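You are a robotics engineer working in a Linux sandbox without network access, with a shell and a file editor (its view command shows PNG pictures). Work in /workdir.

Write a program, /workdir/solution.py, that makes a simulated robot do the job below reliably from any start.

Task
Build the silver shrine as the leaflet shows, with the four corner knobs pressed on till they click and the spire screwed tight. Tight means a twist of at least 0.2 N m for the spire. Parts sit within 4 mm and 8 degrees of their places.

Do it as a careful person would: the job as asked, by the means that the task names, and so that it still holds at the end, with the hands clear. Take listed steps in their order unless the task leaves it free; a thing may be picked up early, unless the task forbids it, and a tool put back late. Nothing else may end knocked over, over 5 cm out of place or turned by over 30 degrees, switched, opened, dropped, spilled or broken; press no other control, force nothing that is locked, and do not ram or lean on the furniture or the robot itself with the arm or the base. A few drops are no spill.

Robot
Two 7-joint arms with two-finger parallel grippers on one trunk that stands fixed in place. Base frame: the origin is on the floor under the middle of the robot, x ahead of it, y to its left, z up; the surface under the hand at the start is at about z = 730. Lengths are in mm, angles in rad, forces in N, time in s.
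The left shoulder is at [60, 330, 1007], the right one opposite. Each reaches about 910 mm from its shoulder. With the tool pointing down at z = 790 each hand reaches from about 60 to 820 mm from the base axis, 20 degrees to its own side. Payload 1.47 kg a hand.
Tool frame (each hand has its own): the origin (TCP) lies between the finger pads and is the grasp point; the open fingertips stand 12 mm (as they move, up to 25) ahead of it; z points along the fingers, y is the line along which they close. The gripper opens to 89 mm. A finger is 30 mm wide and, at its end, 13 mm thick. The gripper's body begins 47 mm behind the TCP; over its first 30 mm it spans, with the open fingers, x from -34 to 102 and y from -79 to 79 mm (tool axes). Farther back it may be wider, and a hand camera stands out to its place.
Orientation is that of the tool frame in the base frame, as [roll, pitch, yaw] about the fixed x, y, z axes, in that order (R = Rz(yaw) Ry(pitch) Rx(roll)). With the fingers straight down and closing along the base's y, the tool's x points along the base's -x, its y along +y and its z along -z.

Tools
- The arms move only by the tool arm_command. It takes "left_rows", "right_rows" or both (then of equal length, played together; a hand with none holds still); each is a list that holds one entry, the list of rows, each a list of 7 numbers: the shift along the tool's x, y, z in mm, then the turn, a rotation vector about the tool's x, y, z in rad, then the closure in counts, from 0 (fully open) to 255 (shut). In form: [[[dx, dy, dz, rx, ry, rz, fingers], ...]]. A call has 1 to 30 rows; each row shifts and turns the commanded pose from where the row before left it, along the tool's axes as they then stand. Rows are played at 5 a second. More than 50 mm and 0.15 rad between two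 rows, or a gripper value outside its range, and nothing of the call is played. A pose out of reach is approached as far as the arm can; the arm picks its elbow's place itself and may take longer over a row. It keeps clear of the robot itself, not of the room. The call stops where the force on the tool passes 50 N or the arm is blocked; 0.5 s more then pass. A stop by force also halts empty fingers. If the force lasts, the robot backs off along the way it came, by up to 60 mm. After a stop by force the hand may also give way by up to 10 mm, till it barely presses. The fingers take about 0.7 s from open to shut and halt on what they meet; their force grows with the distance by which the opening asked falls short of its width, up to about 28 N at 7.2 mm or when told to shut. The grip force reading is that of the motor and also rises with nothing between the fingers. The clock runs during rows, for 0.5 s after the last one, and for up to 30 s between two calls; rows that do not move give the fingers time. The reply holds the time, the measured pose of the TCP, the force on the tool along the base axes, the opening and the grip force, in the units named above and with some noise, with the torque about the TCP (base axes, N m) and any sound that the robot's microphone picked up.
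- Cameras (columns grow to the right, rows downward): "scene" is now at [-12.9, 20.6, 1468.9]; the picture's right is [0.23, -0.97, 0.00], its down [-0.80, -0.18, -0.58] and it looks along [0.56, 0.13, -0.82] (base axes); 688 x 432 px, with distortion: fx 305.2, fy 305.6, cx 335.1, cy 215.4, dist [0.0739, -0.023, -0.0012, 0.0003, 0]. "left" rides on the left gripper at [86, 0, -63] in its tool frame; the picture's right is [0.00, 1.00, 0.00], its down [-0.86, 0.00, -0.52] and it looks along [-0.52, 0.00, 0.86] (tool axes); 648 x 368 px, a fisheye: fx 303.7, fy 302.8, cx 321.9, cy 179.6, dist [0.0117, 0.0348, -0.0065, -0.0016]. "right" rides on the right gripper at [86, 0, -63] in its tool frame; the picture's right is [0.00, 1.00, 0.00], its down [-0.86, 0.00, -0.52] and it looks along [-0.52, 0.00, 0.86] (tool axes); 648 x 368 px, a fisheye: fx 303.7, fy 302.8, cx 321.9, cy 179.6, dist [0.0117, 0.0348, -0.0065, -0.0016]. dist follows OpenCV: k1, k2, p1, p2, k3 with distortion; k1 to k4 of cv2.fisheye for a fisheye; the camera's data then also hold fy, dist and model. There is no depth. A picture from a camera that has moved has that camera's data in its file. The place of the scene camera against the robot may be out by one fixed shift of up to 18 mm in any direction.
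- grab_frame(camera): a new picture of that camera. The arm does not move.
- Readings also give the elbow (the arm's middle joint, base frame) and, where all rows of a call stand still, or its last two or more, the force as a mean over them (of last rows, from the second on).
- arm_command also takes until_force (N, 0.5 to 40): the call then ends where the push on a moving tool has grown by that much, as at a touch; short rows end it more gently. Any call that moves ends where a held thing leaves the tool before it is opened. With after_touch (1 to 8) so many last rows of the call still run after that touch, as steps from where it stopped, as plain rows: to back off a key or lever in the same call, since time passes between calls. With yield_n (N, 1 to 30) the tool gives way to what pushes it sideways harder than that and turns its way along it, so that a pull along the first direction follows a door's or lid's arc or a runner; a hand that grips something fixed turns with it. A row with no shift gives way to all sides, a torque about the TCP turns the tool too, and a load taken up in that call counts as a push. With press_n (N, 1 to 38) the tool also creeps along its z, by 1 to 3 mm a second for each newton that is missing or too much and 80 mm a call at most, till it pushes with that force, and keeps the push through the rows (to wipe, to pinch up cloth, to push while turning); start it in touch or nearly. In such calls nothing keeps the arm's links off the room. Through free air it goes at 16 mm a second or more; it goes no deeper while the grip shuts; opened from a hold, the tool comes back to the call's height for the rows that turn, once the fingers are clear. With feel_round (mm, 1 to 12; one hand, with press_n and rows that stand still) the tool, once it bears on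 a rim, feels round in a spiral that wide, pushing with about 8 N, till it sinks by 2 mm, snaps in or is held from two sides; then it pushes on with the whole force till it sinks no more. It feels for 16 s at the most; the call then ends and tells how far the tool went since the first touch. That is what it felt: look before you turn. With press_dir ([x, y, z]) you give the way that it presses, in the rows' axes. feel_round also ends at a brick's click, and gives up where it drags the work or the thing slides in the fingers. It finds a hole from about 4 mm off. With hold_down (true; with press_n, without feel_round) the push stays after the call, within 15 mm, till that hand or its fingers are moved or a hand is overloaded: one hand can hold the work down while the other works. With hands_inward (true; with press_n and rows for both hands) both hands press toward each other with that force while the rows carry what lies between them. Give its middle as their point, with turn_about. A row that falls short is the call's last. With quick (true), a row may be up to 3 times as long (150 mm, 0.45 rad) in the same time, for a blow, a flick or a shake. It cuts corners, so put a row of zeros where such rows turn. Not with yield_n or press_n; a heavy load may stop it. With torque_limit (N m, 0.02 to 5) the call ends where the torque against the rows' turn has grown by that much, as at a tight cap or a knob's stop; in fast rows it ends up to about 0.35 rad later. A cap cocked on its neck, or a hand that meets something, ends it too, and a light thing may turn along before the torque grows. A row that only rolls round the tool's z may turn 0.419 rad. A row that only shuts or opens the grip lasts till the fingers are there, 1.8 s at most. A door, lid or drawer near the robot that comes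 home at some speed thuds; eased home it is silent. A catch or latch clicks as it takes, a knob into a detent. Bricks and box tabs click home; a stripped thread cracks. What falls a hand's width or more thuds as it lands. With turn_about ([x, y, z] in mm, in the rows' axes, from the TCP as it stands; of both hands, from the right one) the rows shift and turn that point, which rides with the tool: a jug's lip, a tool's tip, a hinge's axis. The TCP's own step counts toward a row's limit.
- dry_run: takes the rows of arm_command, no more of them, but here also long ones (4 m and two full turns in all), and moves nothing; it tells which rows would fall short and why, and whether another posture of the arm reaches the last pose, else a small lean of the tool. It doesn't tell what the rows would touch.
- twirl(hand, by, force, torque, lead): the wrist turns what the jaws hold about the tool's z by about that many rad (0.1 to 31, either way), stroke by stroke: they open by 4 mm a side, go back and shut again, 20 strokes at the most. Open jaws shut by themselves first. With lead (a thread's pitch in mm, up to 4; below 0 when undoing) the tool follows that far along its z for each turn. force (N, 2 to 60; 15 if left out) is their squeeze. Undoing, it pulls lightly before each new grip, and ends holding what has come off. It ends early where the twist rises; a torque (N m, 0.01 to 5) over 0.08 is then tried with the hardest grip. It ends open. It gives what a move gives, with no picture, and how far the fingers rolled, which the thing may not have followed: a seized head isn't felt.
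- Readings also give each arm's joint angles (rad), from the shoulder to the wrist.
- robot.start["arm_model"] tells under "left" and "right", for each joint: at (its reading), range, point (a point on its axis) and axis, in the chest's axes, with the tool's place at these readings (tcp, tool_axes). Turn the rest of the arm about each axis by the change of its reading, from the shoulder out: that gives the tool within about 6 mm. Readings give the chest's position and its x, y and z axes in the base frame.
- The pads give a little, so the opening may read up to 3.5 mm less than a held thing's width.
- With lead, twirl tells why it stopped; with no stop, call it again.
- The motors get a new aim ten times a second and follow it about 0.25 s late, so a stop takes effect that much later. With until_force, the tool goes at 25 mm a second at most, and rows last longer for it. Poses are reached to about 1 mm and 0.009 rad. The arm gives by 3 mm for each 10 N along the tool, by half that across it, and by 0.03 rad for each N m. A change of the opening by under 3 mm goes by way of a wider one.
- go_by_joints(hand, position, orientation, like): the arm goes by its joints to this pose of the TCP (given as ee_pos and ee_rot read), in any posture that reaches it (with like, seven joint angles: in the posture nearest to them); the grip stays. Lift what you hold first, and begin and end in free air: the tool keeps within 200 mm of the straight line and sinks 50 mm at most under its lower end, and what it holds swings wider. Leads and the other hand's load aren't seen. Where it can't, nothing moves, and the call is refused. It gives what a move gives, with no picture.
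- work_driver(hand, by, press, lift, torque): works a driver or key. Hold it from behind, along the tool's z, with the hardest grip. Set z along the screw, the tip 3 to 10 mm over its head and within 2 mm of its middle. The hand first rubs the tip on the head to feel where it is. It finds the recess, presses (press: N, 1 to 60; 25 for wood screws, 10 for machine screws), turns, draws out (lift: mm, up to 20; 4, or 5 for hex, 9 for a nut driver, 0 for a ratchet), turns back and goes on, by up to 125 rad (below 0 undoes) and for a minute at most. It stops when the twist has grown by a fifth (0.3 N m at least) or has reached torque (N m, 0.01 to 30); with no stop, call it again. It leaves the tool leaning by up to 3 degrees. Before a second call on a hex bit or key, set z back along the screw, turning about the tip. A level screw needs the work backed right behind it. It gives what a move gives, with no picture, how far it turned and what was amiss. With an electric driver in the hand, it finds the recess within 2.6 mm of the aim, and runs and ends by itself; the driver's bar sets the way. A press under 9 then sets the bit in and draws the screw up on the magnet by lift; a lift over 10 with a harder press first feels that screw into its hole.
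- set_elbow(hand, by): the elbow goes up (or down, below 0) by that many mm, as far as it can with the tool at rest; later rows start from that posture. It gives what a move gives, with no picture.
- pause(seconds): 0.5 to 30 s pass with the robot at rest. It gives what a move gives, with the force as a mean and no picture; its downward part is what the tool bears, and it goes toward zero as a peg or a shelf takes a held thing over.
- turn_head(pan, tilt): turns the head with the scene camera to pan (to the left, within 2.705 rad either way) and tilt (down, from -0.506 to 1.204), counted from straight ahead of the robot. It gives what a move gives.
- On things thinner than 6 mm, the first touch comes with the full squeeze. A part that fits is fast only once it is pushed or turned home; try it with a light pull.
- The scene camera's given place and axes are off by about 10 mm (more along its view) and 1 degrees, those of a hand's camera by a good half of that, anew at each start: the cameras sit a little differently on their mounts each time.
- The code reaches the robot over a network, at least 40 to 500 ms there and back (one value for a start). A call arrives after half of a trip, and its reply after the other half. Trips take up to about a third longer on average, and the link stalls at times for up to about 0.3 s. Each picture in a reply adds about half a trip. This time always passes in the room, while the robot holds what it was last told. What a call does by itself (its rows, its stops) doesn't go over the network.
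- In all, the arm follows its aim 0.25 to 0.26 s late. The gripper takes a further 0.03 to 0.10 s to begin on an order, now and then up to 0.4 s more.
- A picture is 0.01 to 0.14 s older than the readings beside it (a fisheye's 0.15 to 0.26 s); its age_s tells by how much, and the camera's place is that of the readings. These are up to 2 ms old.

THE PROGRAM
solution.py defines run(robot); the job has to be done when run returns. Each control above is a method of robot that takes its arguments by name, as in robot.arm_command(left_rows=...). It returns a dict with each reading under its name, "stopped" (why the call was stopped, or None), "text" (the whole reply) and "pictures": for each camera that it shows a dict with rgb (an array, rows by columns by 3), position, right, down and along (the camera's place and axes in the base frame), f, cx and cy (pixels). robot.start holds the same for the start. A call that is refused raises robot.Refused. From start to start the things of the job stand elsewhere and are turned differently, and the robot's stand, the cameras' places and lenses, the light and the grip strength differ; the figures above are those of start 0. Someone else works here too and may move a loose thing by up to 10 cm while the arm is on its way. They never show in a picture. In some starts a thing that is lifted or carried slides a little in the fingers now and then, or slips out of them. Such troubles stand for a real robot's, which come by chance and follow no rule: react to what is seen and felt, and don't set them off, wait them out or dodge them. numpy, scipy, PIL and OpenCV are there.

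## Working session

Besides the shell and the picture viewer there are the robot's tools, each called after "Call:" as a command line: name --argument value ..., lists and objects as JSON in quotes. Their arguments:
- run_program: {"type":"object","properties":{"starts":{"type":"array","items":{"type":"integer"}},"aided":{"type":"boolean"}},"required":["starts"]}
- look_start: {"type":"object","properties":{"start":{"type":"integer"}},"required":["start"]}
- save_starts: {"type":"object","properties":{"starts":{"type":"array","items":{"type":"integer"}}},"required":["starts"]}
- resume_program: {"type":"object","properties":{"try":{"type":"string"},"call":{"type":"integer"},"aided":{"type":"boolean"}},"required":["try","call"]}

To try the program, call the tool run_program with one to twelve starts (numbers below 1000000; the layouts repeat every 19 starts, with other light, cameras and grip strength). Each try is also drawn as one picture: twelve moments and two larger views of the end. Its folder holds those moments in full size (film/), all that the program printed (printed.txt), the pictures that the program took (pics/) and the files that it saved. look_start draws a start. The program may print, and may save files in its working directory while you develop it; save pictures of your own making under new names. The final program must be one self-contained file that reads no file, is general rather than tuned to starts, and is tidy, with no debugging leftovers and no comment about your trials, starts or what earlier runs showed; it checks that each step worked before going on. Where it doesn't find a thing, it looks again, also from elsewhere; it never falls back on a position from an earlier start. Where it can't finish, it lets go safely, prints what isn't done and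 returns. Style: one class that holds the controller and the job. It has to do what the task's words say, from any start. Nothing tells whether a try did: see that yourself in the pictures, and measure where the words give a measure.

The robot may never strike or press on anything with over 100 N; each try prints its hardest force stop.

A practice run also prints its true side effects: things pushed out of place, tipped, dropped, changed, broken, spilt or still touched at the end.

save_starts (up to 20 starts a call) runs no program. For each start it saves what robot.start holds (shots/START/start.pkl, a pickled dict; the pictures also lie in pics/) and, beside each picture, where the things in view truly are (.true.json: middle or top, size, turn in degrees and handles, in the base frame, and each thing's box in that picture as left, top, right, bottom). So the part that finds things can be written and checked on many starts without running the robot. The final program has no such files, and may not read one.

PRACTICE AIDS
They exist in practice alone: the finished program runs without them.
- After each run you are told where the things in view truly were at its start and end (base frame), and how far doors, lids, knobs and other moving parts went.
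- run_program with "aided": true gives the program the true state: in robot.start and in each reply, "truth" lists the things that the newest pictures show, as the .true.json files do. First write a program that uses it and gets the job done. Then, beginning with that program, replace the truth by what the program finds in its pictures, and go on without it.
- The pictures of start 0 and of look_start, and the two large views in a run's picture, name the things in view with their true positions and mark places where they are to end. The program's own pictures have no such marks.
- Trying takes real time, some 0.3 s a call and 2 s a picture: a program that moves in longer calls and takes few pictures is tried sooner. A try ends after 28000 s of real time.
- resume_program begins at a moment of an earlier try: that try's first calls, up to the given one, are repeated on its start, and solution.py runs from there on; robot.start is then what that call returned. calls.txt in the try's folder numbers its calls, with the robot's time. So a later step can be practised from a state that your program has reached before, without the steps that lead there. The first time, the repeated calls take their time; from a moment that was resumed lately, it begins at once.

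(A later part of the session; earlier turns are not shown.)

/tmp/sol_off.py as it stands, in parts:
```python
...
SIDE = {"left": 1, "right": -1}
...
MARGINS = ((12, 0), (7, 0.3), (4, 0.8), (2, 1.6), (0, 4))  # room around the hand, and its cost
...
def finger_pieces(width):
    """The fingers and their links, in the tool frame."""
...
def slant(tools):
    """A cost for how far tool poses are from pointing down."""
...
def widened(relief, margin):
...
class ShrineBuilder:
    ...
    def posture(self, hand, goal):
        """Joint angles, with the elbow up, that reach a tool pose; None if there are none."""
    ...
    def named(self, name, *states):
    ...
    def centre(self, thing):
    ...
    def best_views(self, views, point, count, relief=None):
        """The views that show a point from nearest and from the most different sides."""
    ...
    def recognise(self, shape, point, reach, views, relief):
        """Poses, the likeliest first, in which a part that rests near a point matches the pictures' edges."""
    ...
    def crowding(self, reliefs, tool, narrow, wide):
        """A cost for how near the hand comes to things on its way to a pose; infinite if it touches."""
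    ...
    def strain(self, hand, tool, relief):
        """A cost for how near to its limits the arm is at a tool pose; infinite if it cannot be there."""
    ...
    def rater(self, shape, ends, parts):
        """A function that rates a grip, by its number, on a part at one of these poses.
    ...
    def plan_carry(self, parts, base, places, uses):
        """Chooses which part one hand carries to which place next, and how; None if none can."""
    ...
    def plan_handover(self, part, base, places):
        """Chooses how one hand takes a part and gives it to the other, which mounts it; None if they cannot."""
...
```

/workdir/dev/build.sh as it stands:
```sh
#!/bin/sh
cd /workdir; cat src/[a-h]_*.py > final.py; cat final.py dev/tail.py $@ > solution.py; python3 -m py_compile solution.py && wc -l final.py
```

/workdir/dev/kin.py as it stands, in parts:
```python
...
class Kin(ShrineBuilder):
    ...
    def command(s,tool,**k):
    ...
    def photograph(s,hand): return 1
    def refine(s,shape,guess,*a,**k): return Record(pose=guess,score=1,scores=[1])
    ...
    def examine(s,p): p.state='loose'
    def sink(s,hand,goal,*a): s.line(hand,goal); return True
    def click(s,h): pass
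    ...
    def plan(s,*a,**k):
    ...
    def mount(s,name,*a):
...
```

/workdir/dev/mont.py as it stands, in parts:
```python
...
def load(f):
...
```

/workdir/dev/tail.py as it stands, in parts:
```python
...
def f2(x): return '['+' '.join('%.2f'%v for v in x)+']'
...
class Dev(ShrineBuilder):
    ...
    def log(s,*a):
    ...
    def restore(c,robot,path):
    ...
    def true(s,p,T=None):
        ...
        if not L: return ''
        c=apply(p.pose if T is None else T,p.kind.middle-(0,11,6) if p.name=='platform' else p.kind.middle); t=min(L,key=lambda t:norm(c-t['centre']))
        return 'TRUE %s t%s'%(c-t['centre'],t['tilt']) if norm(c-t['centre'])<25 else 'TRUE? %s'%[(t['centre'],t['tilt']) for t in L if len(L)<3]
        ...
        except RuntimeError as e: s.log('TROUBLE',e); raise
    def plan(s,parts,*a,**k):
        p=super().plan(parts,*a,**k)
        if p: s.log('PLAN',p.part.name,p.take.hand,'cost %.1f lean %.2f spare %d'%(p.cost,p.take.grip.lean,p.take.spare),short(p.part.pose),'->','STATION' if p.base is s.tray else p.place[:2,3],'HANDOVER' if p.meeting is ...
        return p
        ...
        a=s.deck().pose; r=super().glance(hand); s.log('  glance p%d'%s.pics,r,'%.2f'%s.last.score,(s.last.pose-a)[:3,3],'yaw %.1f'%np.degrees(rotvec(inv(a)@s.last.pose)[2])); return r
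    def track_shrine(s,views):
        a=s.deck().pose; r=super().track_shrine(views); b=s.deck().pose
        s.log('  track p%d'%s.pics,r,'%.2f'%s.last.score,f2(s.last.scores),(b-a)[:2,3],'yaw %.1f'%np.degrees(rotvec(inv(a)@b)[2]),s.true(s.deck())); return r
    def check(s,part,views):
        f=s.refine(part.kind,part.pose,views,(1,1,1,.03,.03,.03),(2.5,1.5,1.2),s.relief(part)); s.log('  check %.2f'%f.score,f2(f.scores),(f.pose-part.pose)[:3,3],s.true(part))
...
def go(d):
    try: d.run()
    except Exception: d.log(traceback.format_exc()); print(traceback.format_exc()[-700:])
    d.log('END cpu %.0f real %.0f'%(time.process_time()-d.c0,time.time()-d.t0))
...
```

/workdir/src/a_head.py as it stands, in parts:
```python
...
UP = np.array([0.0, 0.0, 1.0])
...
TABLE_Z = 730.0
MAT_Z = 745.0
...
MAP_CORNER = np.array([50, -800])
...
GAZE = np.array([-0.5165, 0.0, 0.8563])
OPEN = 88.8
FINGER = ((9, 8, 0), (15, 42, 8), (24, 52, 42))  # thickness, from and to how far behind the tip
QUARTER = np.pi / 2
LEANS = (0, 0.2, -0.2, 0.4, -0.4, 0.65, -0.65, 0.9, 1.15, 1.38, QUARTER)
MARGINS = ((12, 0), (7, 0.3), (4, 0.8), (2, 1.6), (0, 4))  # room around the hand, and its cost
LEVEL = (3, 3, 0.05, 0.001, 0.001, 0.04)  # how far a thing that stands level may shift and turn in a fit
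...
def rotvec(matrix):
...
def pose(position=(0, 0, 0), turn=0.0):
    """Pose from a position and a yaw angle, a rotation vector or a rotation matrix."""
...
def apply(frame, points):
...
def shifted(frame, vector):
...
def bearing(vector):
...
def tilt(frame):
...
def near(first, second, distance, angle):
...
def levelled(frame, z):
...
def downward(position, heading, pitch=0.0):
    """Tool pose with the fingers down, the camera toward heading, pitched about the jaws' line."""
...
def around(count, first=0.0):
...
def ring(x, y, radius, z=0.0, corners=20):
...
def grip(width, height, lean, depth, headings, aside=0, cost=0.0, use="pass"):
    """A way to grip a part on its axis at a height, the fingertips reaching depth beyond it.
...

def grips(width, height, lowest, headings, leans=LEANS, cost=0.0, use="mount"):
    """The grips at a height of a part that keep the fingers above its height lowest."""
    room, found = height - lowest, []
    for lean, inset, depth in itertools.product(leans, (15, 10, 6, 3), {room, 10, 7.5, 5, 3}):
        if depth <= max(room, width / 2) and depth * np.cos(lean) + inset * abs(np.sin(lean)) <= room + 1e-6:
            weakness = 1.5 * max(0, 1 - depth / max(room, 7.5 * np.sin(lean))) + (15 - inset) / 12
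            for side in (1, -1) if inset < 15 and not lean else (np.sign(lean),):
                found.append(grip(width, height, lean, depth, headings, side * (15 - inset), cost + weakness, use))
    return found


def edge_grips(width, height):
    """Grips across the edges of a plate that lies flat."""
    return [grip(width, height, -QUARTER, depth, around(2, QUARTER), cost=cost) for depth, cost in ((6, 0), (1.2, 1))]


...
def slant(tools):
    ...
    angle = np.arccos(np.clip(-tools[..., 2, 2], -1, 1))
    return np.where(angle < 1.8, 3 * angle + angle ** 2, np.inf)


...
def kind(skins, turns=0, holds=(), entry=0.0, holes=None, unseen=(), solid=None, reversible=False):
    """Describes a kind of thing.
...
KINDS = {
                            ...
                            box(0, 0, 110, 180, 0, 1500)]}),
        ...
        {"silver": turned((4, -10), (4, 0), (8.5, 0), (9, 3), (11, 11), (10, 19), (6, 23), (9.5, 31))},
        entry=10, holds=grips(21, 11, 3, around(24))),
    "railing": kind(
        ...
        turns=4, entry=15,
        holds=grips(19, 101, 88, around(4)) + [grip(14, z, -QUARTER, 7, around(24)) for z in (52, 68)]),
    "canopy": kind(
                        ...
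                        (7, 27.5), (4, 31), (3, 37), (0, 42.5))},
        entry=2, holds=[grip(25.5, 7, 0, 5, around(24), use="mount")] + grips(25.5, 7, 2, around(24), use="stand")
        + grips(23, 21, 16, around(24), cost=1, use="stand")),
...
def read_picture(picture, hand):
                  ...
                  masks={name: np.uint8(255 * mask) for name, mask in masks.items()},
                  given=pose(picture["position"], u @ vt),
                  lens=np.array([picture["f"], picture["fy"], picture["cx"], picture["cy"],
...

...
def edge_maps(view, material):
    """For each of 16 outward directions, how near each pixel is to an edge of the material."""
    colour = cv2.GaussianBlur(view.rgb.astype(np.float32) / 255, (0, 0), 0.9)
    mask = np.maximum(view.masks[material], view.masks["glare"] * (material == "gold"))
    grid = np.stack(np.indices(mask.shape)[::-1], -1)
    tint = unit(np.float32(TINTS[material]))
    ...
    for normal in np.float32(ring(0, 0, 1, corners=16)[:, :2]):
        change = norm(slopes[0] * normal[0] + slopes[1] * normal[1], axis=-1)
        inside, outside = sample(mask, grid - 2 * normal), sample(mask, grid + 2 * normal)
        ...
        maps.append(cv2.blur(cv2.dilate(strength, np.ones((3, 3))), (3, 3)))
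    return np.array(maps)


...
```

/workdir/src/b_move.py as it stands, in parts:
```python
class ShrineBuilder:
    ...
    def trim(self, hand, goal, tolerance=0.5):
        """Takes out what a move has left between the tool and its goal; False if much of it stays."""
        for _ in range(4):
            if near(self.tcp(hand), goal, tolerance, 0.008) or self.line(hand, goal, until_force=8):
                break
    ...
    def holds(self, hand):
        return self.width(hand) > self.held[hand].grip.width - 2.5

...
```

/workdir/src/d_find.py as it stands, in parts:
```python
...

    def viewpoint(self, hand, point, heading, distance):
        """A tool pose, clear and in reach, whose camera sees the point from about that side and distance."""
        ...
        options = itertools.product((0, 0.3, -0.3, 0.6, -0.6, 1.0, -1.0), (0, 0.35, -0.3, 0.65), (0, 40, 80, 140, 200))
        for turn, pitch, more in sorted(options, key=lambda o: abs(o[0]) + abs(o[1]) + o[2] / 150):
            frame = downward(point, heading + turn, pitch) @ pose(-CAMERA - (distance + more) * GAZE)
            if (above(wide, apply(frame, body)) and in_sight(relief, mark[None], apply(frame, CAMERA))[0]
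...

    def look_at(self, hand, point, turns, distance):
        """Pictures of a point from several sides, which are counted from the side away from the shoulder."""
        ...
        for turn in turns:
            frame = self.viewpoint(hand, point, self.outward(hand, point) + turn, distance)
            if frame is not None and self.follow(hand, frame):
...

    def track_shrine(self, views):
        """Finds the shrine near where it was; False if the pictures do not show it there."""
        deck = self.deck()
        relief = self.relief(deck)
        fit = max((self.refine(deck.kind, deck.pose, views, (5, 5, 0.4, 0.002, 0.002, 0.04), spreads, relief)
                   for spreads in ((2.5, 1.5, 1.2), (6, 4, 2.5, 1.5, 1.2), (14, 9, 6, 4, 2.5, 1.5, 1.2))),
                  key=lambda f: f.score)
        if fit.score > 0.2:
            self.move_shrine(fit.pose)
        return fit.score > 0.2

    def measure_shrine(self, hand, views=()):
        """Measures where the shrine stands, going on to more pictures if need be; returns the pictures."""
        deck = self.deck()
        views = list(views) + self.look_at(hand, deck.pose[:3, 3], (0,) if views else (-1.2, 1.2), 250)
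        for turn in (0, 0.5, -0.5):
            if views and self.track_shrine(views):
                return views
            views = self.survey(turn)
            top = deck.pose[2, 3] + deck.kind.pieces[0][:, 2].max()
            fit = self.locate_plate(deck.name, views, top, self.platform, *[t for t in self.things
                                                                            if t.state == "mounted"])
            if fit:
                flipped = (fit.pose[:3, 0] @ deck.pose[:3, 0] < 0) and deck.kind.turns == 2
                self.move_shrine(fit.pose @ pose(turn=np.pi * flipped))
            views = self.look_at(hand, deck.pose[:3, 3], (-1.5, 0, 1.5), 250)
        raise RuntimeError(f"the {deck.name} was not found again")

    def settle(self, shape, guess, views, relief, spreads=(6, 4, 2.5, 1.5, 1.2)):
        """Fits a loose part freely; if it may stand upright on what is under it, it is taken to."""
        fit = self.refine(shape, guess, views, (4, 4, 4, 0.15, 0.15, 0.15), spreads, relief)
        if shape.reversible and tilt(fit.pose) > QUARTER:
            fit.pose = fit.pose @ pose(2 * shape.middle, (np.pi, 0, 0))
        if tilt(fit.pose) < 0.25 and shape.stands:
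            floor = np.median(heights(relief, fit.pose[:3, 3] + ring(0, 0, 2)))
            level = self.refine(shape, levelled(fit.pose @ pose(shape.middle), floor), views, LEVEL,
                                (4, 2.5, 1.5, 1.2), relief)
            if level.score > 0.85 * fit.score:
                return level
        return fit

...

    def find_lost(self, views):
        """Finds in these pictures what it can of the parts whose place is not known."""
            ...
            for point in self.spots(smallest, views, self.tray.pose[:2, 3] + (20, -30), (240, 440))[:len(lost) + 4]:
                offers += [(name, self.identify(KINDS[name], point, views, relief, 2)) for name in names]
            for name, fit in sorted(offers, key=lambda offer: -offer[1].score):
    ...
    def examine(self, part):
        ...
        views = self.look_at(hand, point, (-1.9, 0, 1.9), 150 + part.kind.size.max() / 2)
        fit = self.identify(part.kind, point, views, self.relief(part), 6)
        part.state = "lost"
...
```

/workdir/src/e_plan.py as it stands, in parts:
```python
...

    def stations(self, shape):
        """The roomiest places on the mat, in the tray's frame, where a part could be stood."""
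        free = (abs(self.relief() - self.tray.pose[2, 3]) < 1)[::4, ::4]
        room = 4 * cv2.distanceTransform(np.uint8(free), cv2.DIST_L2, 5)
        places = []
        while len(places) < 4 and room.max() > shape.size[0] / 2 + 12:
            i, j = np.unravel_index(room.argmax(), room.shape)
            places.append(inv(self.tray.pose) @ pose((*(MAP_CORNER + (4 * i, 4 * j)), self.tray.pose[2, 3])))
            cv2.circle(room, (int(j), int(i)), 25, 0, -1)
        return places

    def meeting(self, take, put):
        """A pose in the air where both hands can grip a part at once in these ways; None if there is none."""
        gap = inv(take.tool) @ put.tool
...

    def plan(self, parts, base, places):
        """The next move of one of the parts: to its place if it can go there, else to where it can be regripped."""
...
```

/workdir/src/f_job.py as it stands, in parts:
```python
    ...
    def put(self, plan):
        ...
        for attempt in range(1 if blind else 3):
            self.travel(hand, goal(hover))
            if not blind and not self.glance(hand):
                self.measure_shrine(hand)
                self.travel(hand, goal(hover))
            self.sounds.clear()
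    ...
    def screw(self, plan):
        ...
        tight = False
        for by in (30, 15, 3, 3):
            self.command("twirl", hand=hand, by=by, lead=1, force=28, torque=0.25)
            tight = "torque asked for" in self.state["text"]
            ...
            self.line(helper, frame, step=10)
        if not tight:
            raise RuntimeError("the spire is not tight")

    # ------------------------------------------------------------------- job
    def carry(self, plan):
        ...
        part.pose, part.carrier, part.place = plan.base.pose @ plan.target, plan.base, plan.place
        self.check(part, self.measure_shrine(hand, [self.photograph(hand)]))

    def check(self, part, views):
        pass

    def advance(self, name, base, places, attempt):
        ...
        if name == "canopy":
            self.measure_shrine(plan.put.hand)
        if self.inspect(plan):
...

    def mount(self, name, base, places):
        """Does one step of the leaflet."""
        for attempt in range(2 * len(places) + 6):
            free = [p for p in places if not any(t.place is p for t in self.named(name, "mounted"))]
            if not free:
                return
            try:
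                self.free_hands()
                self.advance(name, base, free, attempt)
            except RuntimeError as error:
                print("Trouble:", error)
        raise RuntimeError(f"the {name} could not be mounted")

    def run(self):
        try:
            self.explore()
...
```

View /tmp/a.png

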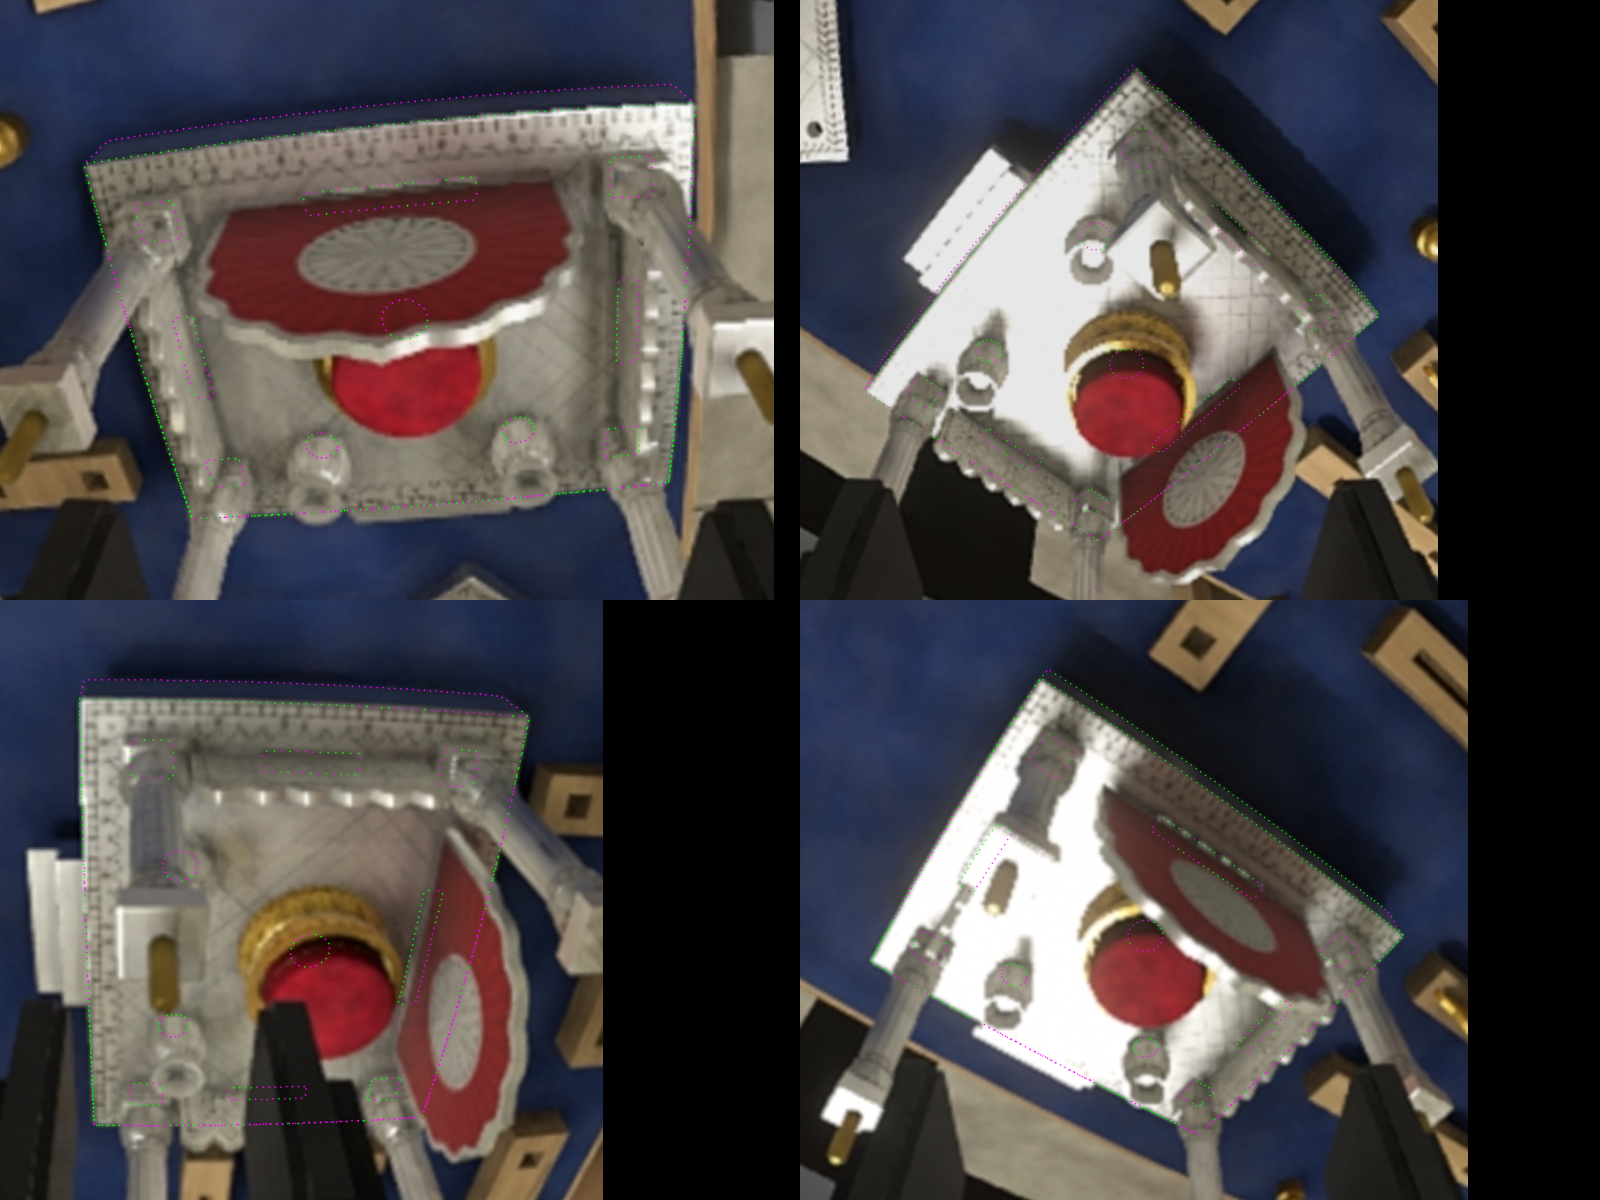

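```bash
cd /workdir && python3 - <<'E'
def edit(p,*pairs):
    s=open(p).read()
    for a,b in pairs:
        assert s.count(a)==1,(p,a,s.count(a)); s=s.replace(a,b)
    open(p,'w').write(s)
def between(p,a,b,new):
    s=open(p).read(); i=s.index(a); j=s.index(b,i) if b else len(s); open(p,'w').write(s[:i]+new+s[j:])
between('src/a_head.py','def grips(','def edge_grips','''def grips(width, height, lowest, headings, leans=LEANS, cost=0.0, use="mount"):
    """The grips at a height of a part that keep the fingers above its height lowest."""
    room, found = height - lowest, []
    for lean, depth in itertools.product(leans, sorted({room, 10, 7.5, 5, 2.5})):
        most = (room - depth * np.cos(lean)) / abs(np.sin(lean)) if lean else 27 * (depth <= room)
        insets = {min(most, inset) for inset in ((15, 21, 26, 9, 4) if not lean or lean > 0.8 else (15, 9))}
        for inset in sorted(i for i in insets if i >= 3 and depth <= max(room, width / 2)):
            weakness = 1.5 * max(0, 1 - depth / max(room, 7.5 * np.sin(lean))) + abs(15 - inset) / 12
            found.append(grip(width, height, lean, depth, headings, np.copysign(1, lean) * (15 - inset),
                              cost + weakness, use))
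    return found


''')
edit('src/a_head.py',
('''        entry=10, holds=grips(21, 11, 3, around(24))),''','''        entry=10, holds=grips(21, 11, 3, around(24)) + grips(20.5, 17, 2, around(24), LEANS[5:], 0.5)
        + [grip(18, 1.5, -QUARTER, 7, around(24), aside) for aside in (12,)]),'''),
('''        holds=grips(19, 101, 88, around(4)) + [grip(14, z, -QUARTER, 7, around(24)) for z in (52, 68)]),''',
'''        holds=grips(19, 101, 88, around(4), LEANS[:7]) + [grip(14, z, -QUARTER, 7, around(24)) for z in (52, 68)]
        + [grip(14, 62, lean, depth, around(4), use="mount") for lean, depth in ((QUARTER, 7), (1.38, 5.5))]),'''),
('''        change = norm(slopes[0]''','''        change = norm(slopes[0]'''),
('''    """For each of 16 outward directions, how near each pixel is to an edge of the material."""
''','''    """For each of 16 outward directions, how near each pixel is to an edge of the material."""
    if material in view.edges:
        return view.edges[material]
'''),
('''    return np.array(maps)
''','''    view.edges[material] = np.uint8(250 * np.array(maps))
    return view.edges[material]
'''),
('''                  given=pose(''','''                  edges={}, given=pose('''),
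('''OPEN = 88.8''','''OVERHEAD = 0.54  # the pitch at which a hand's camera looks straight down
OPEN = 88.8'''),
)
edit('src/b_move.py',('''        return self.width(hand) > self.held[hand].grip.width - 2.5''','''        return abs(self.width(hand) - self.held[hand].grip.width) < 3'''))
edit('src/d_find.py',
('def viewpoint(self, hand, point, heading, distance):','def viewpoint(self, hand, point, heading, distance, pitch):'),
('''        for turn, pitch, more in sorted(options, key=lambda o: abs(o[0]) + abs(o[1]) + o[2] / 150):
            frame = downward(point, heading + turn, pitch) @''','''        for turn, lean, more in sorted(options, key=lambda o: abs(o[0]) + abs(o[1]) * (1 + 4 * pitch) + o[2] / 150):
            frame = downward(point, heading + turn, pitch + lean) @'''),
('def look_at(self, hand, point, turns, distance):','def look_at(self, hand, point, turns, distance, pitch=0.0):'),
('+ turn, distance)','+ turn, distance, pitch)'),
)
between('src/d_find.py','    def track_shrine(','    def find_lost(','''    def track_shrine(self, views):
        """Finds the shrine in these pictures; returns how far it has moved, or None if they do not show it."""
        deck = self.deck()
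        relief, old = self.relief(deck), deck.pose
        fit, wider = (self.refine(deck.kind, old, views, (5, 5, 0.4, 0.002, 0.002, 0.04), spreads, relief)
                      for spreads in ((2.5, 1.5, 1.2), (9, 6, 4, 2.5, 1.5, 1.2)))
        anywhere = self.locate_plate(deck.name, views, old[2, 3] + deck.kind.pieces[0][:, 2].max(),
                                     self.platform, *[t for t in self.things if t.state == "mounted"])
        if anywhere and anywhere.pose[:3, 0] @ old[:3, 0] > 0:
            anywhere = self.refine(deck.kind, anywhere.pose, views, LEVEL, (2.5, 1.5, 1.2), relief)
            wider = max(wider, anywhere, key=lambda f: f.score)
        if wider.score > 1.25 * fit.score:
            fit = wider
        if fit.score < 0.15:
            return None
        self.move_shrine(fit.pose, 0.6 if near(fit.pose, old, 1.5, 0.01) else 1)
        return norm((fit.pose - old)[:2, 3])

    def measure_shrine(self, hand, count=1):
        """Measures where the shrine stands from straight above, with more pictures if it has moved."""
        deck, views = self.deck(), []
        for turn in (0, 1.6, -1.6):
            views += self.look_at(hand, deck.pose[:3, 3], [turn], 270, OVERHEAD)
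            moved = self.track_shrine(views) if len(views) >= count else None
            if moved is not None and (moved < 1.5 or len(views) > 2):
                return
        for turn in (0, 0.5, -0.5):
            self.track_shrine(self.survey(turn))
            views = self.look_at(hand, deck.pose[:3, 3], (-1.6, 0, 1.6), 270, OVERHEAD)
            if views and self.track_shrine(views) is not None:
                return
        raise RuntimeError(f"the {deck.name} was not found again")

    def settle(self, shape, guess, views, relief, spreads=(6, 4, 2.5, 1.5, 1.2)):
        """Fits a loose part freely; if it may stand upright on what is under it, it is taken to."""
        fit = self.refine(shape, guess, views, (4, 4, 4, 0.15, 0.15, 0.15), spreads, relief)
        if shape.reversible and tilt(fit.pose) > QUARTER:
            fit.pose = fit.pose @ pose(2 * shape.middle, (np.pi, 0, 0))
        if tilt(fit.pose) < 0.25 and shape.stands:
            floor = np.median(heights(relief, fit.pose[:3, 3] + ring(0, 0, 2)))
            level = self.refine(shape, levelled(fit.pose @ pose(shape.middle), floor), views, LEVEL,
                                (4, 2.5, 1.5, 1.2), relief)
            if level.score > 0.85 * fit.score or near(level.pose, fit.pose, 3.5, 0.1):
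                return level
        return fit

    def homes(self, name):
        """The poses in the racks and on the shrine where a part of this kind can sit and none is known to."""
        poses = [self.tray.pose @ place for place in RACKS.get(name, [])]
        poses += [self.deck().pose @ place for part, base, places in STEPS for place in places
                  if part == name and base == self.deck().name]
        return [p for p in poses if not any(near(p, t.pose, 8, 4) for t in self.named(name, "racked", "mounted"))]

    def identify(self, name, point, views, relief, tries, reach=0):
        """The best fit of a kind of part to a lump seen near a point, however it may lie."""
        shape = KINDS[name]
        views = self.best_views(views, np.r_[point[:2], max(point[2], heights(relief, point)) + 5], 5, relief)
        if len(views) < 2:
            return Record(score=0)
        reach = max(reach, 8 + 0.1 * shape.size.max() + 0.4 * (shape.size.max() - np.median(shape.size)))
        fits = [self.settle(shape, guess, views, relief)
                for guess in self.recognise(shape, point, reach, views[:3], relief)[:tries]]
        fits += [self.refine(shape, home, views, (1, 1, 1, 0.02, 0.02, 0.02), (2.5, 1.5, 1.2), relief)
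                 for home in self.homes(name) if norm((home[:3, 3] - point)[:2]) < reach]
        fit = max(fits, key=lambda f: f.score)
        if not shape.turns:
            fit.pose = pose(fit.pose[:3, 3], bearing(fit.pose[:, 2])) @ pose(turn=(0, tilt(fit.pose), 0))
        return fit

''')
edit('src/d_find.py',('self.identify(KINDS[name], point','self.identify(name, point'),('self.identify(part.kind, point','self.identify(part.name, point'))
edit('src/f_job.py',
('''            self.travel(hand, goal(hover))
            if not blind and not self.glance(hand):
                self.measure_shrine(hand)
''','''            self.travel(hand, goal(hover))
            if not blind and (attempt or not self.glance(hand)):
                self.measure_shrine(hand, 2)
'''),
('''        self.check(part, self.measure_shrine(hand, [self.photograph(hand)]))

    def check(self, part, views):
        pass
''','''        self.measure_shrine(hand)
'''),
('''            self.measure_shrine(plan.put.hand)''','''            self.measure_shrine(plan.put.hand, 2)'''),
('''        for by in (30, 15, 3, 3):
            self.command("twirl", hand=hand, by=by, lead=1, force=28, torque=0.25)''','''        for _ in range(4):
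            self.command("twirl", hand=hand, by=17, lead=1, force=28, torque=0.25)'''),
('''        if not tight:
            raise''','''        if not tight:
            self.release(hand, 10, "seen")
            raise'''),
)
between('src/f_job.py','    def mount(self','    def run(self','''    def mount(self, name, base, places):
        """Does one step of the leaflet."""
        for attempt in itertools.count():
            free = [p for p in places if not any(t.place is p for t in self.named(name, "mounted"))]
            if not free:
                return
            if attempt == 2 * len(places) + 6:
                raise RuntimeError(f"the {name} could not be mounted")
            try:
                self.free_hands()
                self.advance(name, base, free, attempt)
            except RuntimeError as error:
                print("Trouble:", error)

''')
between('dev/tail.py','    def track_shrine','    def sink','''    def track_shrine(s,views):
        a=s.deck().pose; r=super().track_shrine(views); b=s.deck().pose; f=s.refine(s.deck().kind,b,views,LEVEL,(1.2,),s.relief(s.deck()))
        s.log('  track p%d'%s.pics,r is not None,'%.2f'%f.score,f2(f.scores),(b-a)[:2,3],'yaw %.1f'%np.degrees(rotvec(inv(a)@b)[2]),s.true(s.deck())); return r
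''')
edit('dev/tail.py',("c=apply(p.pose if T is None else T,p.kind.middle-(0,11,6) if p.name=='platform' else p.kind.middle)","c=apply(p.pose if T is None else T,p.kind.middle)"),
("        if p: s.log('PLAN'","        if not p:\n            s.fails=getattr(s,'fails',0)+1\n            if s.fails>2: raise LookupError('no plan')\n        if p: s.log('PLAN'"))
E
sh dev/build.sh; cd dev; cat > sn.py <<'E'
"""plan from a snapshot, offline"""
from kin import *
def snap(run,tag=None,n=None):
    F=sorted(glob.glob(f'/workdir/runs/{run}/snap_*'),key=lambda f:int(f.split('snap_')[1].split('_')[0]))
    f=[f for f in F if (n is None or f'snap_{n}_' in f) and (tag is None or tag in f)][-1]; d=pickle.load(open(f,'rb'))
    b=Kin([(t['name'],t['pose'],t['state']) for t in d['things'] if t['name']!='trunk']); b.arms=d['arms']; b.chest=d['chest']
    for t,u in zip(b.things[1:],[t for t in d['things'] if t['name']!='trunk']):
        if t.state=='seen': t.state='loose'
        if u.get('place') is not None: t.place=[p for n,_,P in STEPS if n==t.name for p in P if np.allclose(p,u['place'])][0]
    return b
def step(name): return [(base,P) for n,base,P in STEPS if n==name][0]
if __name__=='__main__':
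    b=snap('022_start105'); part=b.named('vase','loose')[0]; P=step('vase')[1]
    t=time.time(); p=b.plan_carry([part],b.platform,P,('mount',)); print(time.time()-t,p and (p.cost,p.take.hand,p.take.grip.lean,p.take.grip.height))
    t=time.time(); p=b.plan_handover(part,b.platform,P); print(time.time()-t,p and (p.cost,p.take.hand,p.take.grip.lean,p.take.grip.height,p.put.grip.lean,p.meeting))
    print({k:len(v.grips) for k,v in KINDS.items()})
E
export OMP_NUM_THREADS=1 OPENBLAS_NUM_THREADS=1; python3 sn.py
```

```text
1588 final.py
0.562981128692627 None
23.990012645721436 (np.float64(4.7451076290194445), 'right', -1.5707963267948966, 1.5, 0, array([[ -0.18,  -0.97,   0.18, 430.  ],
       [  0.71,  -0.  ,   0.71,   0.  ],
       [ -0.68,   0.26,   0.68, 900.  ],
       [  0.  ,   0.  ,   0.  ,   1.  ]]))
{'trunk': 0, 'tray': 0, 'leaflet': 0, 'platform': 0, 'arch': 129, 'seat': 130, 'cushion': 139, 'vase': 162, 'railing': 96, 'pillar': 77, 'canopy': 50, 'knob': 59, 'gable': 85, 'dome': 84, 'spire': 75}
```

```bash
cd /workdir && python3 - <<'E'
p='dev/tail.py'; s=open(p).read()
s=s.replace("    def plan(s,parts","""    UNTIL=None
    def mount(s,name,*a):
        super().mount(name,*a)
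        if name==s.UNTIL: raise LookupError('until')
    def plan(s,parts""",1)
s=s.replace("    except Exception: d.log(","    except LookupError as e: d.log(repr(e) if type(e) is LookupError else traceback.format_exc())\n    except Exception: d.log(")
open(p,'w').write(s)
E
cat > dev/res.sh <<'E'
#!/bin/sh
# res.sh RUN SNAPNUMBER "python statements on d"
cd /workdir; f=$(ls runs/$1/snap_$2_*.pkl)
printf "def run(robot):\n    d=Dev.restore(robot,'/workdir/$f')\n    $3\n    go(d)\n" > /tmp/res.py; sh dev/build.sh /tmp/res.py
E
ls runs/022_start105 | grep snap; sed -n 326,330p runs/022_start105/calls.txt | cut -c1-100; sh dev/res.sh 022_start105 328 "d.UNTIL='vase'"
```

```text
snap_139_seat.pkl
snap_220_cushion.pkl
snap_281_vase.pkl
snap_302_vase.pkl
snap_328_vase.pkl
snap_339_vase.pkl
snap_350_vase.pkl
snap_361_vase.pkl
snap_372_vase.pkl
snap_383_vase.pkl
snap_394_vase.pkl
snap_405_vase.pkl
snap_97_arch.pkl
326 559.4 s arm_command
327 560.5 s pause
328 560.7 s grab_frame
329 591.6 s arm_command
330 596.6 s go_by_joints
1588 final.py
```

Call:
resume_program --try "022_start105" --call 328 --aided true

```text
start 105: the program ran to its end; ended at 653 s after 29 calls; force stops 0; side effects: none; picture: runs/023_start105/film.png
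truly, at the start (base frame, mm): shrine platform middle [377.0, 91.0, 763.0], turned 174.0 degrees; pillar middle [572.0, -53.0, 820.0], turned -90.0 degrees; pillar middle [572.0, -108.0, 820.0], turned -90.0 degrees; pillar middle [572.0, -163.0, 820.0], turned -90.0 degrees; pillar middle [572.0, -218.0, 820.0], turned -90.0 degrees; railing middle [392.0, -83.0, 772.0], turned -90.0 degrees; railing middle [392.0, -193.0, 772.0], turned -90.0 degrees; red arch middle [582.0, 57.0, 802.0], turned -90.0 degrees; lotus seat middle [532.0, 317.0, 768.0], turned -90.0 degrees; velvet cushion middle [655.0, 368.0, 747.0], turned 70.0 degrees; little vase middle [530.0, 154.0, 769.0], turned -90.0 degrees; little vase middle [584.0, 154.0, 769.0], turned -90.0 degrees; canopy middle [392.0, 342.0, 788.0], turned -90.0 degrees; shrine dome middle [525.0, 242.0, 766.0], turned -97.0 degrees; gable middle [472.0, -83.0, 778.0], turned -90.0 degrees; gable middle [472.0, -193.0, 778.0], turned -90.0 degrees
truly, at the end (base frame, mm): shrine platform middle [377.0, 91.0, 763.0], turned 174.0 degrees; pillar middle [572.0, -53.0, 820.0], turned -90.0 degrees; pillar middle [572.0, -108.0, 820.0], turned -90.0 degrees; pillar middle [572.0, -163.0, 820.0], turned -90.0 degrees; pillar middle [572.0, -218.0, 820.0], turned -90.0 degrees; railing middle [392.0, -83.0, 772.0], turned -90.0 degrees; railing middle [392.0, -193.0, 772.0], turned -90.0 degrees; red arch middle [371.0, 29.0, 818.0], turned 174.0 degrees; lotus seat middle [376.0, 72.0, 788.0], turned -51.0 degrees; velvet cushion middle [375.0, 72.0, 810.0], turned -7.0 degrees; little vase middle [530.0, 154.0, 769.0], turned -90.0 degrees; little vase middle [511.0, 82.0, 756.0], turned -150.0 degrees; canopy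 middle [392.0, 342.0, 788.0], turned -90.0 degrees; shrine dome middle [525.0, 242.0, 766.0], turned -97.0 degrees; gable middle [472.0, -83.0, 778.0], turned -90.0 degrees; gable middle [472.0, -193.0, 778.0], turned -90.0 degrees
Trouble: there is no way to bring the vase to its place
Trouble: there is no way to bring the vase to its place
```

```bash
cd /workdir && cut -c1-200 runs/023_start105/log.txt; ls runs/023_start105/ runs/023_start105/pics | head -40
```

```text
339 583s examine p68 vase loose 0.44 [505  90 757] t94 moved [  4.6 -16.1   0.3] TRUE [ 0.  -0.8  0.6] t94
339 583s TROUBLE there is no way to bring the vase to its place
348 623s examine p71 vase loose 0.41 [505  90 757] t94 moved [-0.3  0.1 -0. ] TRUE [-0.2 -0.6  0.5] t94
348 623s TROUBLE there is no way to bring the vase to its place
357 653s examine p74 vase loose 0.42 [505  90 757] t94 moved [ 0.1 -0.  -0.1] TRUE [-0.1 -0.6  0.5] t94
357 653s LookupError('no plan')
357 653s END cpu 55 real 651
runs/023_start105/:
calls.txt
film
film.png
log.txt
p066_left_.pkl
p067_left_.pkl
p068_left_.pkl
p069_left_.pkl
p070_left_.pkl
p071_left_.pkl
p072_left_.pkl
p073_left_.pkl
p074_left_.pkl
pics
printed.txt
snap_328_vase.pkl
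snap_339_vase.pkl
snap_348_vase.pkl
solution.py

runs/023_start105/pics:
370_left.json
370_left.png
374_left.json
374_left.png
377_left.json
377_left.png
382_left.json
382_left.png
386_left.json
386_left.png
389_left.json
389_left.png
392_left.json
392_left.png
395_left.json
395_left.png
399_left.json
399_left.png
```

```bash
cd /workdir/dev; export OMP_NUM_THREADS=1 OPENBLAS_NUM_THREADS=1; cat > t7.py <<'E'
from sn import *
b=snap('023_start105'); part=b.named('vase','loose')[0]; P=step('vase')[1]; shape=part.kind
rate=b.rater(shape,[part.pose]+[b.platform.pose@p for p in P],[part])
for n,g in enumerate(shape.grips):
    c=[rate(e,n)[0].min(1) for e in range(3)]
    if c[0].min()<np.inf: print(n,g.use,'h%.0f l%.2f c%.1f'%(g.height,g.lean,g.cost),*c)
R=b.relief(); im=cv2.applyColorMap(np.uint8(np.clip((R[200:700,600:1300]-730)*2,0,255)),cv2.COLORMAP_JET)[::-1,::-1]
a=cv2.imread('/workdir/runs/023_start105/pics/374_left.png'); o=np.zeros((500,1350,3),np.uint8); o[:,:700]=im; o[:368,700:1348]=a; cv2.imwrite('/tmp/a.png',o)
E
python3 t7.py | head -40
```

```text
71 mount h11 l1.57 c1.9 [1.16 1.39] [inf inf] [inf inf]
72 mount h11 l1.57 c1.6 [1.16 1.39] [inf inf] [inf inf]
73 mount h11 l1.57 c1.5 [1.16 1.39] [inf inf] [inf inf]
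74 mount h11 l1.57 c1.1 [1.16 1.39] [inf inf] [inf inf]
75 mount h11 l1.57 c1.0 [1.16 1.39] [inf inf] [inf inf]
76 mount h11 l1.57 c0.7 [1.16 1.39] [inf inf] [inf inf]
77 mount h11 l1.57 c0.9 [1.16 1.39] [inf inf] [inf inf]
78 mount h11 l1.57 c0.6 [1.16 1.39] [inf inf] [inf inf]
146 mount h17 l1.57 c2.7 [4.35 4.59] [inf inf] [inf inf]
147 mount h17 l1.57 c2.2 [1.96 2.19] [inf inf] [inf inf]
148 mount h17 l1.57 c1.8 [1.16 1.39] [inf inf] [inf inf]
150 mount h17 l1.57 c2.0 [1.96 2.19] [inf inf] [inf inf]
151 mount h17 l1.57 c1.5 [1.16 1.39] [inf inf] [inf inf]
152 mount h17 l1.57 c2.2 [4.35 4.59] [inf inf] [inf inf]
153 mount h17 l1.57 c1.8 [1.96 2.19] [inf inf] [inf inf]
154 mount h17 l1.57 c1.2 [1.16 1.39] [inf inf] [inf inf]
```

View /tmp/a.png

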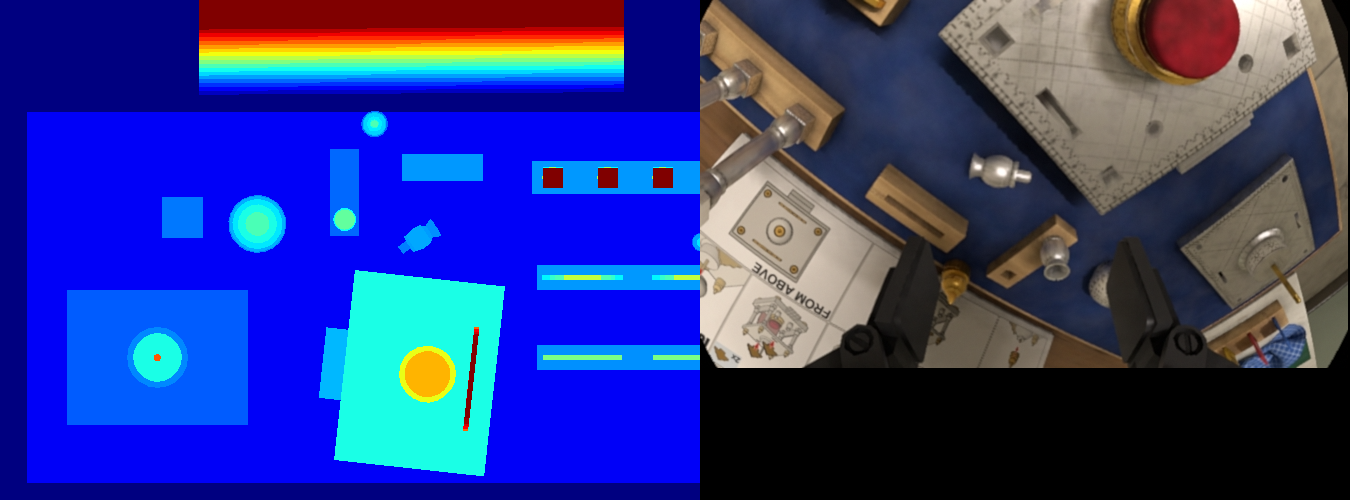

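```bash
cd /workdir/dev; export OMP_NUM_THREADS=1 OPENBLAS_NUM_THREADS=1; cat > t7.py <<'E'
from sn import *
b=snap('023_start105'); part=b.named('vase','loose')[0]; P=step('vase')[1]; shape=part.kind
R=b.relief(part); maps=[widened(R,m) for m,_ in MARGINS]; print(part.pose, b.arms['right']['range'])
for n,g in enumerate(shape.grips):
  if g.height!=11 and abs(g.lean)>.8 and abs(g.lean)<1.5 or g.use=='pass':
    T=part.pose@g.tools; i=slant(T).argmin(); t=T[i]; c=apply(t,np.vstack(finger_pieces(g.width)))
    if (c[:,2]-heights(R,c)).min()>-1: print(n,'l%.2f'%g.lean,'slant %.2f'%np.arccos(-t[2,2]),'tip %.1f'%(c[:,2]-heights(R,c)).min(),b.crowding(maps,t,g.width,g.width+8),[b.strain(h,t,maps[0]) for h in SIDE],[b.posture(h,t) is None for h in SIDE])
E
python3 t7.py | head -40
```

```text
[[ -0.05   0.84   0.53 505.16]
 [  0.07   0.54  -0.84  90.19]
 [ -1.     0.    -0.09 757.45]
 [  0.     0.     0.     1.  ]] [[-3.05433, 3.05433], [-2.02458, 2.05949], [-3.05433, 3.05433], [-0.05236, 3.15905], [-3.05433, 3.05433], [-1.65806, 3.10669], [-3.05433, 3.05433]]
102 l0.90 slant 0.76 tip -0.0 inf [inf, inf] [False, False]
117 l1.15 slant 0.51 tip 1.2 inf [inf, inf] [False, False]
118 l1.15 slant 0.51 tip 1.3 inf [inf, inf] [False, False]
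131 l1.38 slant 0.28 tip 1.1 inf [np.float64(0.03599364046227554), np.float64(0.13659583937759398)] [False, False]
132 l1.38 slant 0.28 tip 2.5 inf [np.float64(0.03599364046227554), np.float64(0.13659583937759398)] [False, False]
133 l1.38 slant 0.28 tip 4.1 inf [np.float64(0.03641382848198727), np.float64(0.1384438941210282)] [False, False]
135 l1.38 slant 0.28 tip 0.1 inf [np.float64(0.03599364046227554), np.float64(0.13659583937759398)] [False, False]
136 l1.38 slant 0.28 tip 1.5 inf [np.float64(0.03641382848198727), np.float64(0.1384438941210282)] [False, False]
```

```bash
cd /workdir && cat > dev/ed.py <<'E'
import os; os.chdir('/workdir')
def edit(p,*pairs):
    s=open(p).read()
    for a,b in pairs:
        assert s.count(a)==1,(p,a,s.count(a)); s=s.replace(a,b)
    open(p,'w').write(s)
def between(p,a,b,new):
    s=open(p).read(); i=s.index(a); j=s.index(b,i) if b else len(s); open(p,'w').write(s[:i]+new+s[j:])
E
PYTHONPATH=dev python3 - <<'E'
from ed import *
edit('src/a_head.py',
('LEANS = (0, 0.2, -0.2, 0.4, -0.4, 0.65, -0.65, 0.9, 1.15, 1.38, QUARTER)','LEANS = (0, 0.2, -0.2, 0.4, -0.4, 0.65, -0.65, 0.9, -0.9, 1.15, -1.15, 1.36, -1.36, QUARTER, -QUARTER)'),
('if not lean or lean > 0.8 else','if not lean or abs(lean) > 0.8 else'),
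('max(room, 7.5 * np.sin(lean))','max(room, 7.5 * abs(np.sin(lean)))'),
('''+ [grip(18, 1.5, -QUARTER, 7, around(24), aside) for aside in (12,)]),''','''+ [grip(width, z, -QUARTER, 7, around(24), 12) for width, z in ((18, 1.5), (20.5, 7.5))]),'''),
('((QUARTER, 7), (1.38, 5.5))','((QUARTER, 7), (1.36, 5.5), (-1.36, 5.5))'),
('''+ grips(25.5, 7, 2, around(24), use="stand")''','''+ grips(25.5, 9, 1.5, around(24), use="stand")'''),
('''    return np.where(angle < 1.8''','''    return np.where(angle < 1.8'''),
)
between('src/e_plan.py','    def stations(','    def meeting(','''    def stations(self, shape):
        """Roomy points on the mat, beside the tray and on the canopy, where a part could be put down."""
        relief = self.relief()
        room = 4 * cv2.distanceTransform(np.uint8(abs(relief - self.tray.pose[2, 3]) < 1)[::4, ::4], cv2.DIST_L2, 5)
        points = [apply(self.tray.pose, (470, -30, TABLE_Z - MAT_Z))]
        points += [apply(canopy.pose, (x, 0, 12)) for canopy in self.named("canopy", "mounted") for x in (-62, 62)]
        for _ in range(4):
            i, j = np.unravel_index(room.argmax(), room.shape)
            points.append(np.r_[MAP_CORNER + (4 * i, 4 * j), self.tray.pose[2, 3]])
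            cv2.circle(room, (int(j), int(i)), 25, 0, -1)
        return [p for p in points if abs(heights(relief, p + ring(0, 0, shape.size.max() / 2 + 4)) - p[2]).max() < 1.5]

''')
between('src/e_plan.py','    def plan(self',None,'''    def plan_regrip(self, part, upright):
        """Chooses how a part is put down where it can be gripped better, upright or as it lies; None if it cannot."""
        shape, poses = part.kind, []
        for point in self.stations(shape):
            if upright:
                poses.append(pose(point))
            elif point[2] < MAT_Z + 5 and norm((point - self.centre(part))[:2]) > 30:
                for turn in (2.4, -2.4):
                    lying = pose(turn=turn - bearing(part.pose[:, 2])) @ pose(turn=part.pose[:3, :3]) @ pose(-shape.middle)
                    poses.append(shifted(lying, point - apply(lying, shape.points)[:, 2].min() * UP))
        if not poses:
            return None
        return self.plan_carry([part], self.tray, [inv(self.tray.pose) @ where for where in poses],
                               ("mount", "stand") if upright else ("mount", "stand", "pass"))

    def plan(self, parts, base, places):
        """The next move of one of the parts: to its place if it can go there, else to where it can be regripped."""
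        plan = self.plan_carry(parts, base, places, ("mount",))
        for part in parts:
            plan = (plan or part.kind.stands and self.plan_regrip(part, True) or self.plan_handover(part, base, places)
                    or tilt(part.pose) > 0.5 and self.plan_regrip(part, False))
        return plan or None

''')
E
sh dev/build.sh; cd dev; export OMP_NUM_THREADS=1 OPENBLAS_NUM_THREADS=1; cat > t7.py <<'E'
from sn import *
b=snap('023_start105'); part=b.named('vase','loose')[0]; P=step('vase')[1]; b.plan([part],b.platform,P); print(b.out)
print(b.plan_regrip(part,False).place)
E
python3 t7.py; sh res.sh 022_start105 328 "d.UNTIL='vase'"
```

```text
1602 final.py
['vasL2.2/1.57>ST(23s)']
[[  -0.06    0.74    0.67  310.56]
 [   0.06    0.68   -0.73 -122.32]
 [  -1.     -0.     -0.09   12.15]
 [   0.      0.      0.      1.  ]]
1602 final.py
```

Call:
resume_program --try "022_start105" --call 328 --aided true

```text
start 105: the program ran to its end; ended at 818 s after 142 calls; force stops 0; side effects: none; picture: runs/024_start105/film.png
truly, at the start (base frame, mm): shrine platform middle [377.0, 91.0, 763.0], turned 174.0 degrees; pillar middle [572.0, -53.0, 820.0], turned -90.0 degrees; pillar middle [572.0, -108.0, 820.0], turned -90.0 degrees; pillar middle [572.0, -163.0, 820.0], turned -90.0 degrees; pillar middle [572.0, -218.0, 820.0], turned -90.0 degrees; railing middle [392.0, -83.0, 772.0], turned -90.0 degrees; railing middle [392.0, -193.0, 772.0], turned -90.0 degrees; red arch middle [582.0, 57.0, 802.0], turned -90.0 degrees; lotus seat middle [532.0, 317.0, 768.0], turned -90.0 degrees; velvet cushion middle [655.0, 368.0, 747.0], turned 70.0 degrees; little vase middle [530.0, 154.0, 769.0], turned -90.0 degrees;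 little vase middle [584.0, 154.0, 769.0], turned -90.0 degrees; canopy middle [392.0, 342.0, 788.0], turned -90.0 degrees; shrine dome middle [525.0, 242.0, 766.0], turned -97.0 degrees; gable middle [472.0, -83.0, 778.0], turned -90.0 degrees; gable middle [472.0, -193.0, 778.0], turned -90.0 degrees
truly, at the end (base frame, mm): shrine platform middle [377.0, 91.0, 763.0], turned 174.0 degrees; pillar middle [572.0, -53.0, 820.0], turned -90.0 degrees; pillar middle [572.0, -108.0, 820.0], turned -90.0 degrees; pillar middle [572.0, -163.0, 820.0], turned -90.0 degrees; pillar middle [572.0, -218.0, 820.0], turned -90.0 degrees; railing middle [392.0, -83.0, 772.0], turned -90.0 degrees; railing middle [392.0, -193.0, 772.0], turned -90.0 degrees; red arch middle [371.0, 29.0, 818.0], turned 174.0 degrees; lotus seat middle [376.0, 72.0, 788.0], turned -51.0 degrees; velvet cushion middle [375.0, 72.0, 810.0], turned -7.0 degrees; little vase middle [417.0, 118.0, 791.0], turned -81.0 degrees; little vase middle [345.0, 125.0, 791.0], turned 169.0 degrees; canopy middle [392.0, 342.0, 788.0], turned -90.0 degrees; shrine dome middle [525.0, 242.0, 766.0], turned -97.0 degrees; gable middle [472.0, -83.0, 778.0], turned -90.0 degrees; gable middle [472.0, -193.0, 778.0], turned -90.0 degrees
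```

```bash
cd /workdir && cut -c1-200 runs/024_start105/log.txt
```

```text
339 583s examine p68 vase loose 0.44 [505  90 757] t94 moved [  4.4 -16.    0.3] TRUE [-0.2 -0.6  0.6] t94
339 583s PLAN vase left cost 2.2 lean 1.57 spare 18 [505  90 757] t94 -> STATION  cpu 30 real 53
350 625s   inspect p71 True 0.38 [0.47 0.33 0.35] moved [0.1 0.  0.5] t96 TRUE [-0.1 -0.6  0.9] t94
369 650s   sink True [0.1 0.2 0.9] calls 4 w 21.3 held TRUE [ 0.1 -0.5  0.9] t93
385 682s examine p74 vase loose 0.46 [ 330 -209  758] t94 moved [-0.4 -0.2 -0.4] TRUE [-0.2  0.   0.7] t94
385 682s PLAN vase left cost 12.3 lean 1.36 spare 18 [ 330 -209  758] t94 -> [ 36. -42.]  cpu 41 real 172
400 716s   inspect p77 True 0.42 [0.44 0.43 0.37] moved [0.1 0.2 0.1] t95 TRUE [-0.1  0.2  0.8] t94
416 738s   glance p78 True 0.28 [ 0.2  0.2 -0.2] yaw -0.0
423 747s   sink True [0.7 0.7 0.9] calls 7 w 20.5 held TRUE [1.7 1.1 0.1] t1
432 761s   track p79 True 0.30 [0.30] [-0.1 -0.1] yaw 0.1 TRUE [ 0.4 -0.1  0.1] t0
432 761s PLAN vase right cost 0.0 lean 0.00 spare 18 [530 155 759] t0 -> [-36. -42.]  cpu 46 real 239
442 781s   inspect p81 True 0.40 [0.43 0.36] moved [-0.2 -0.6  0. ] t0 TRUE [-0.2  0.   0.6] t0
455 798s   glance p82 True 0.30 [-0.2 -0.7  0.2] yaw -0.0
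461 806s   sink True [0.4 0.5 0.4] calls 6 w 20.9 held TRUE [ 0.2 -0.   0.2] t1
470 818s   track p83 True 0.31 [0.31] [-0.1 -0.4] yaw 0.0 TRUE [ 0.2 -0.8  0.1] t0
470 818s LookupError('until')
470 818s END cpu 49 real 280
```

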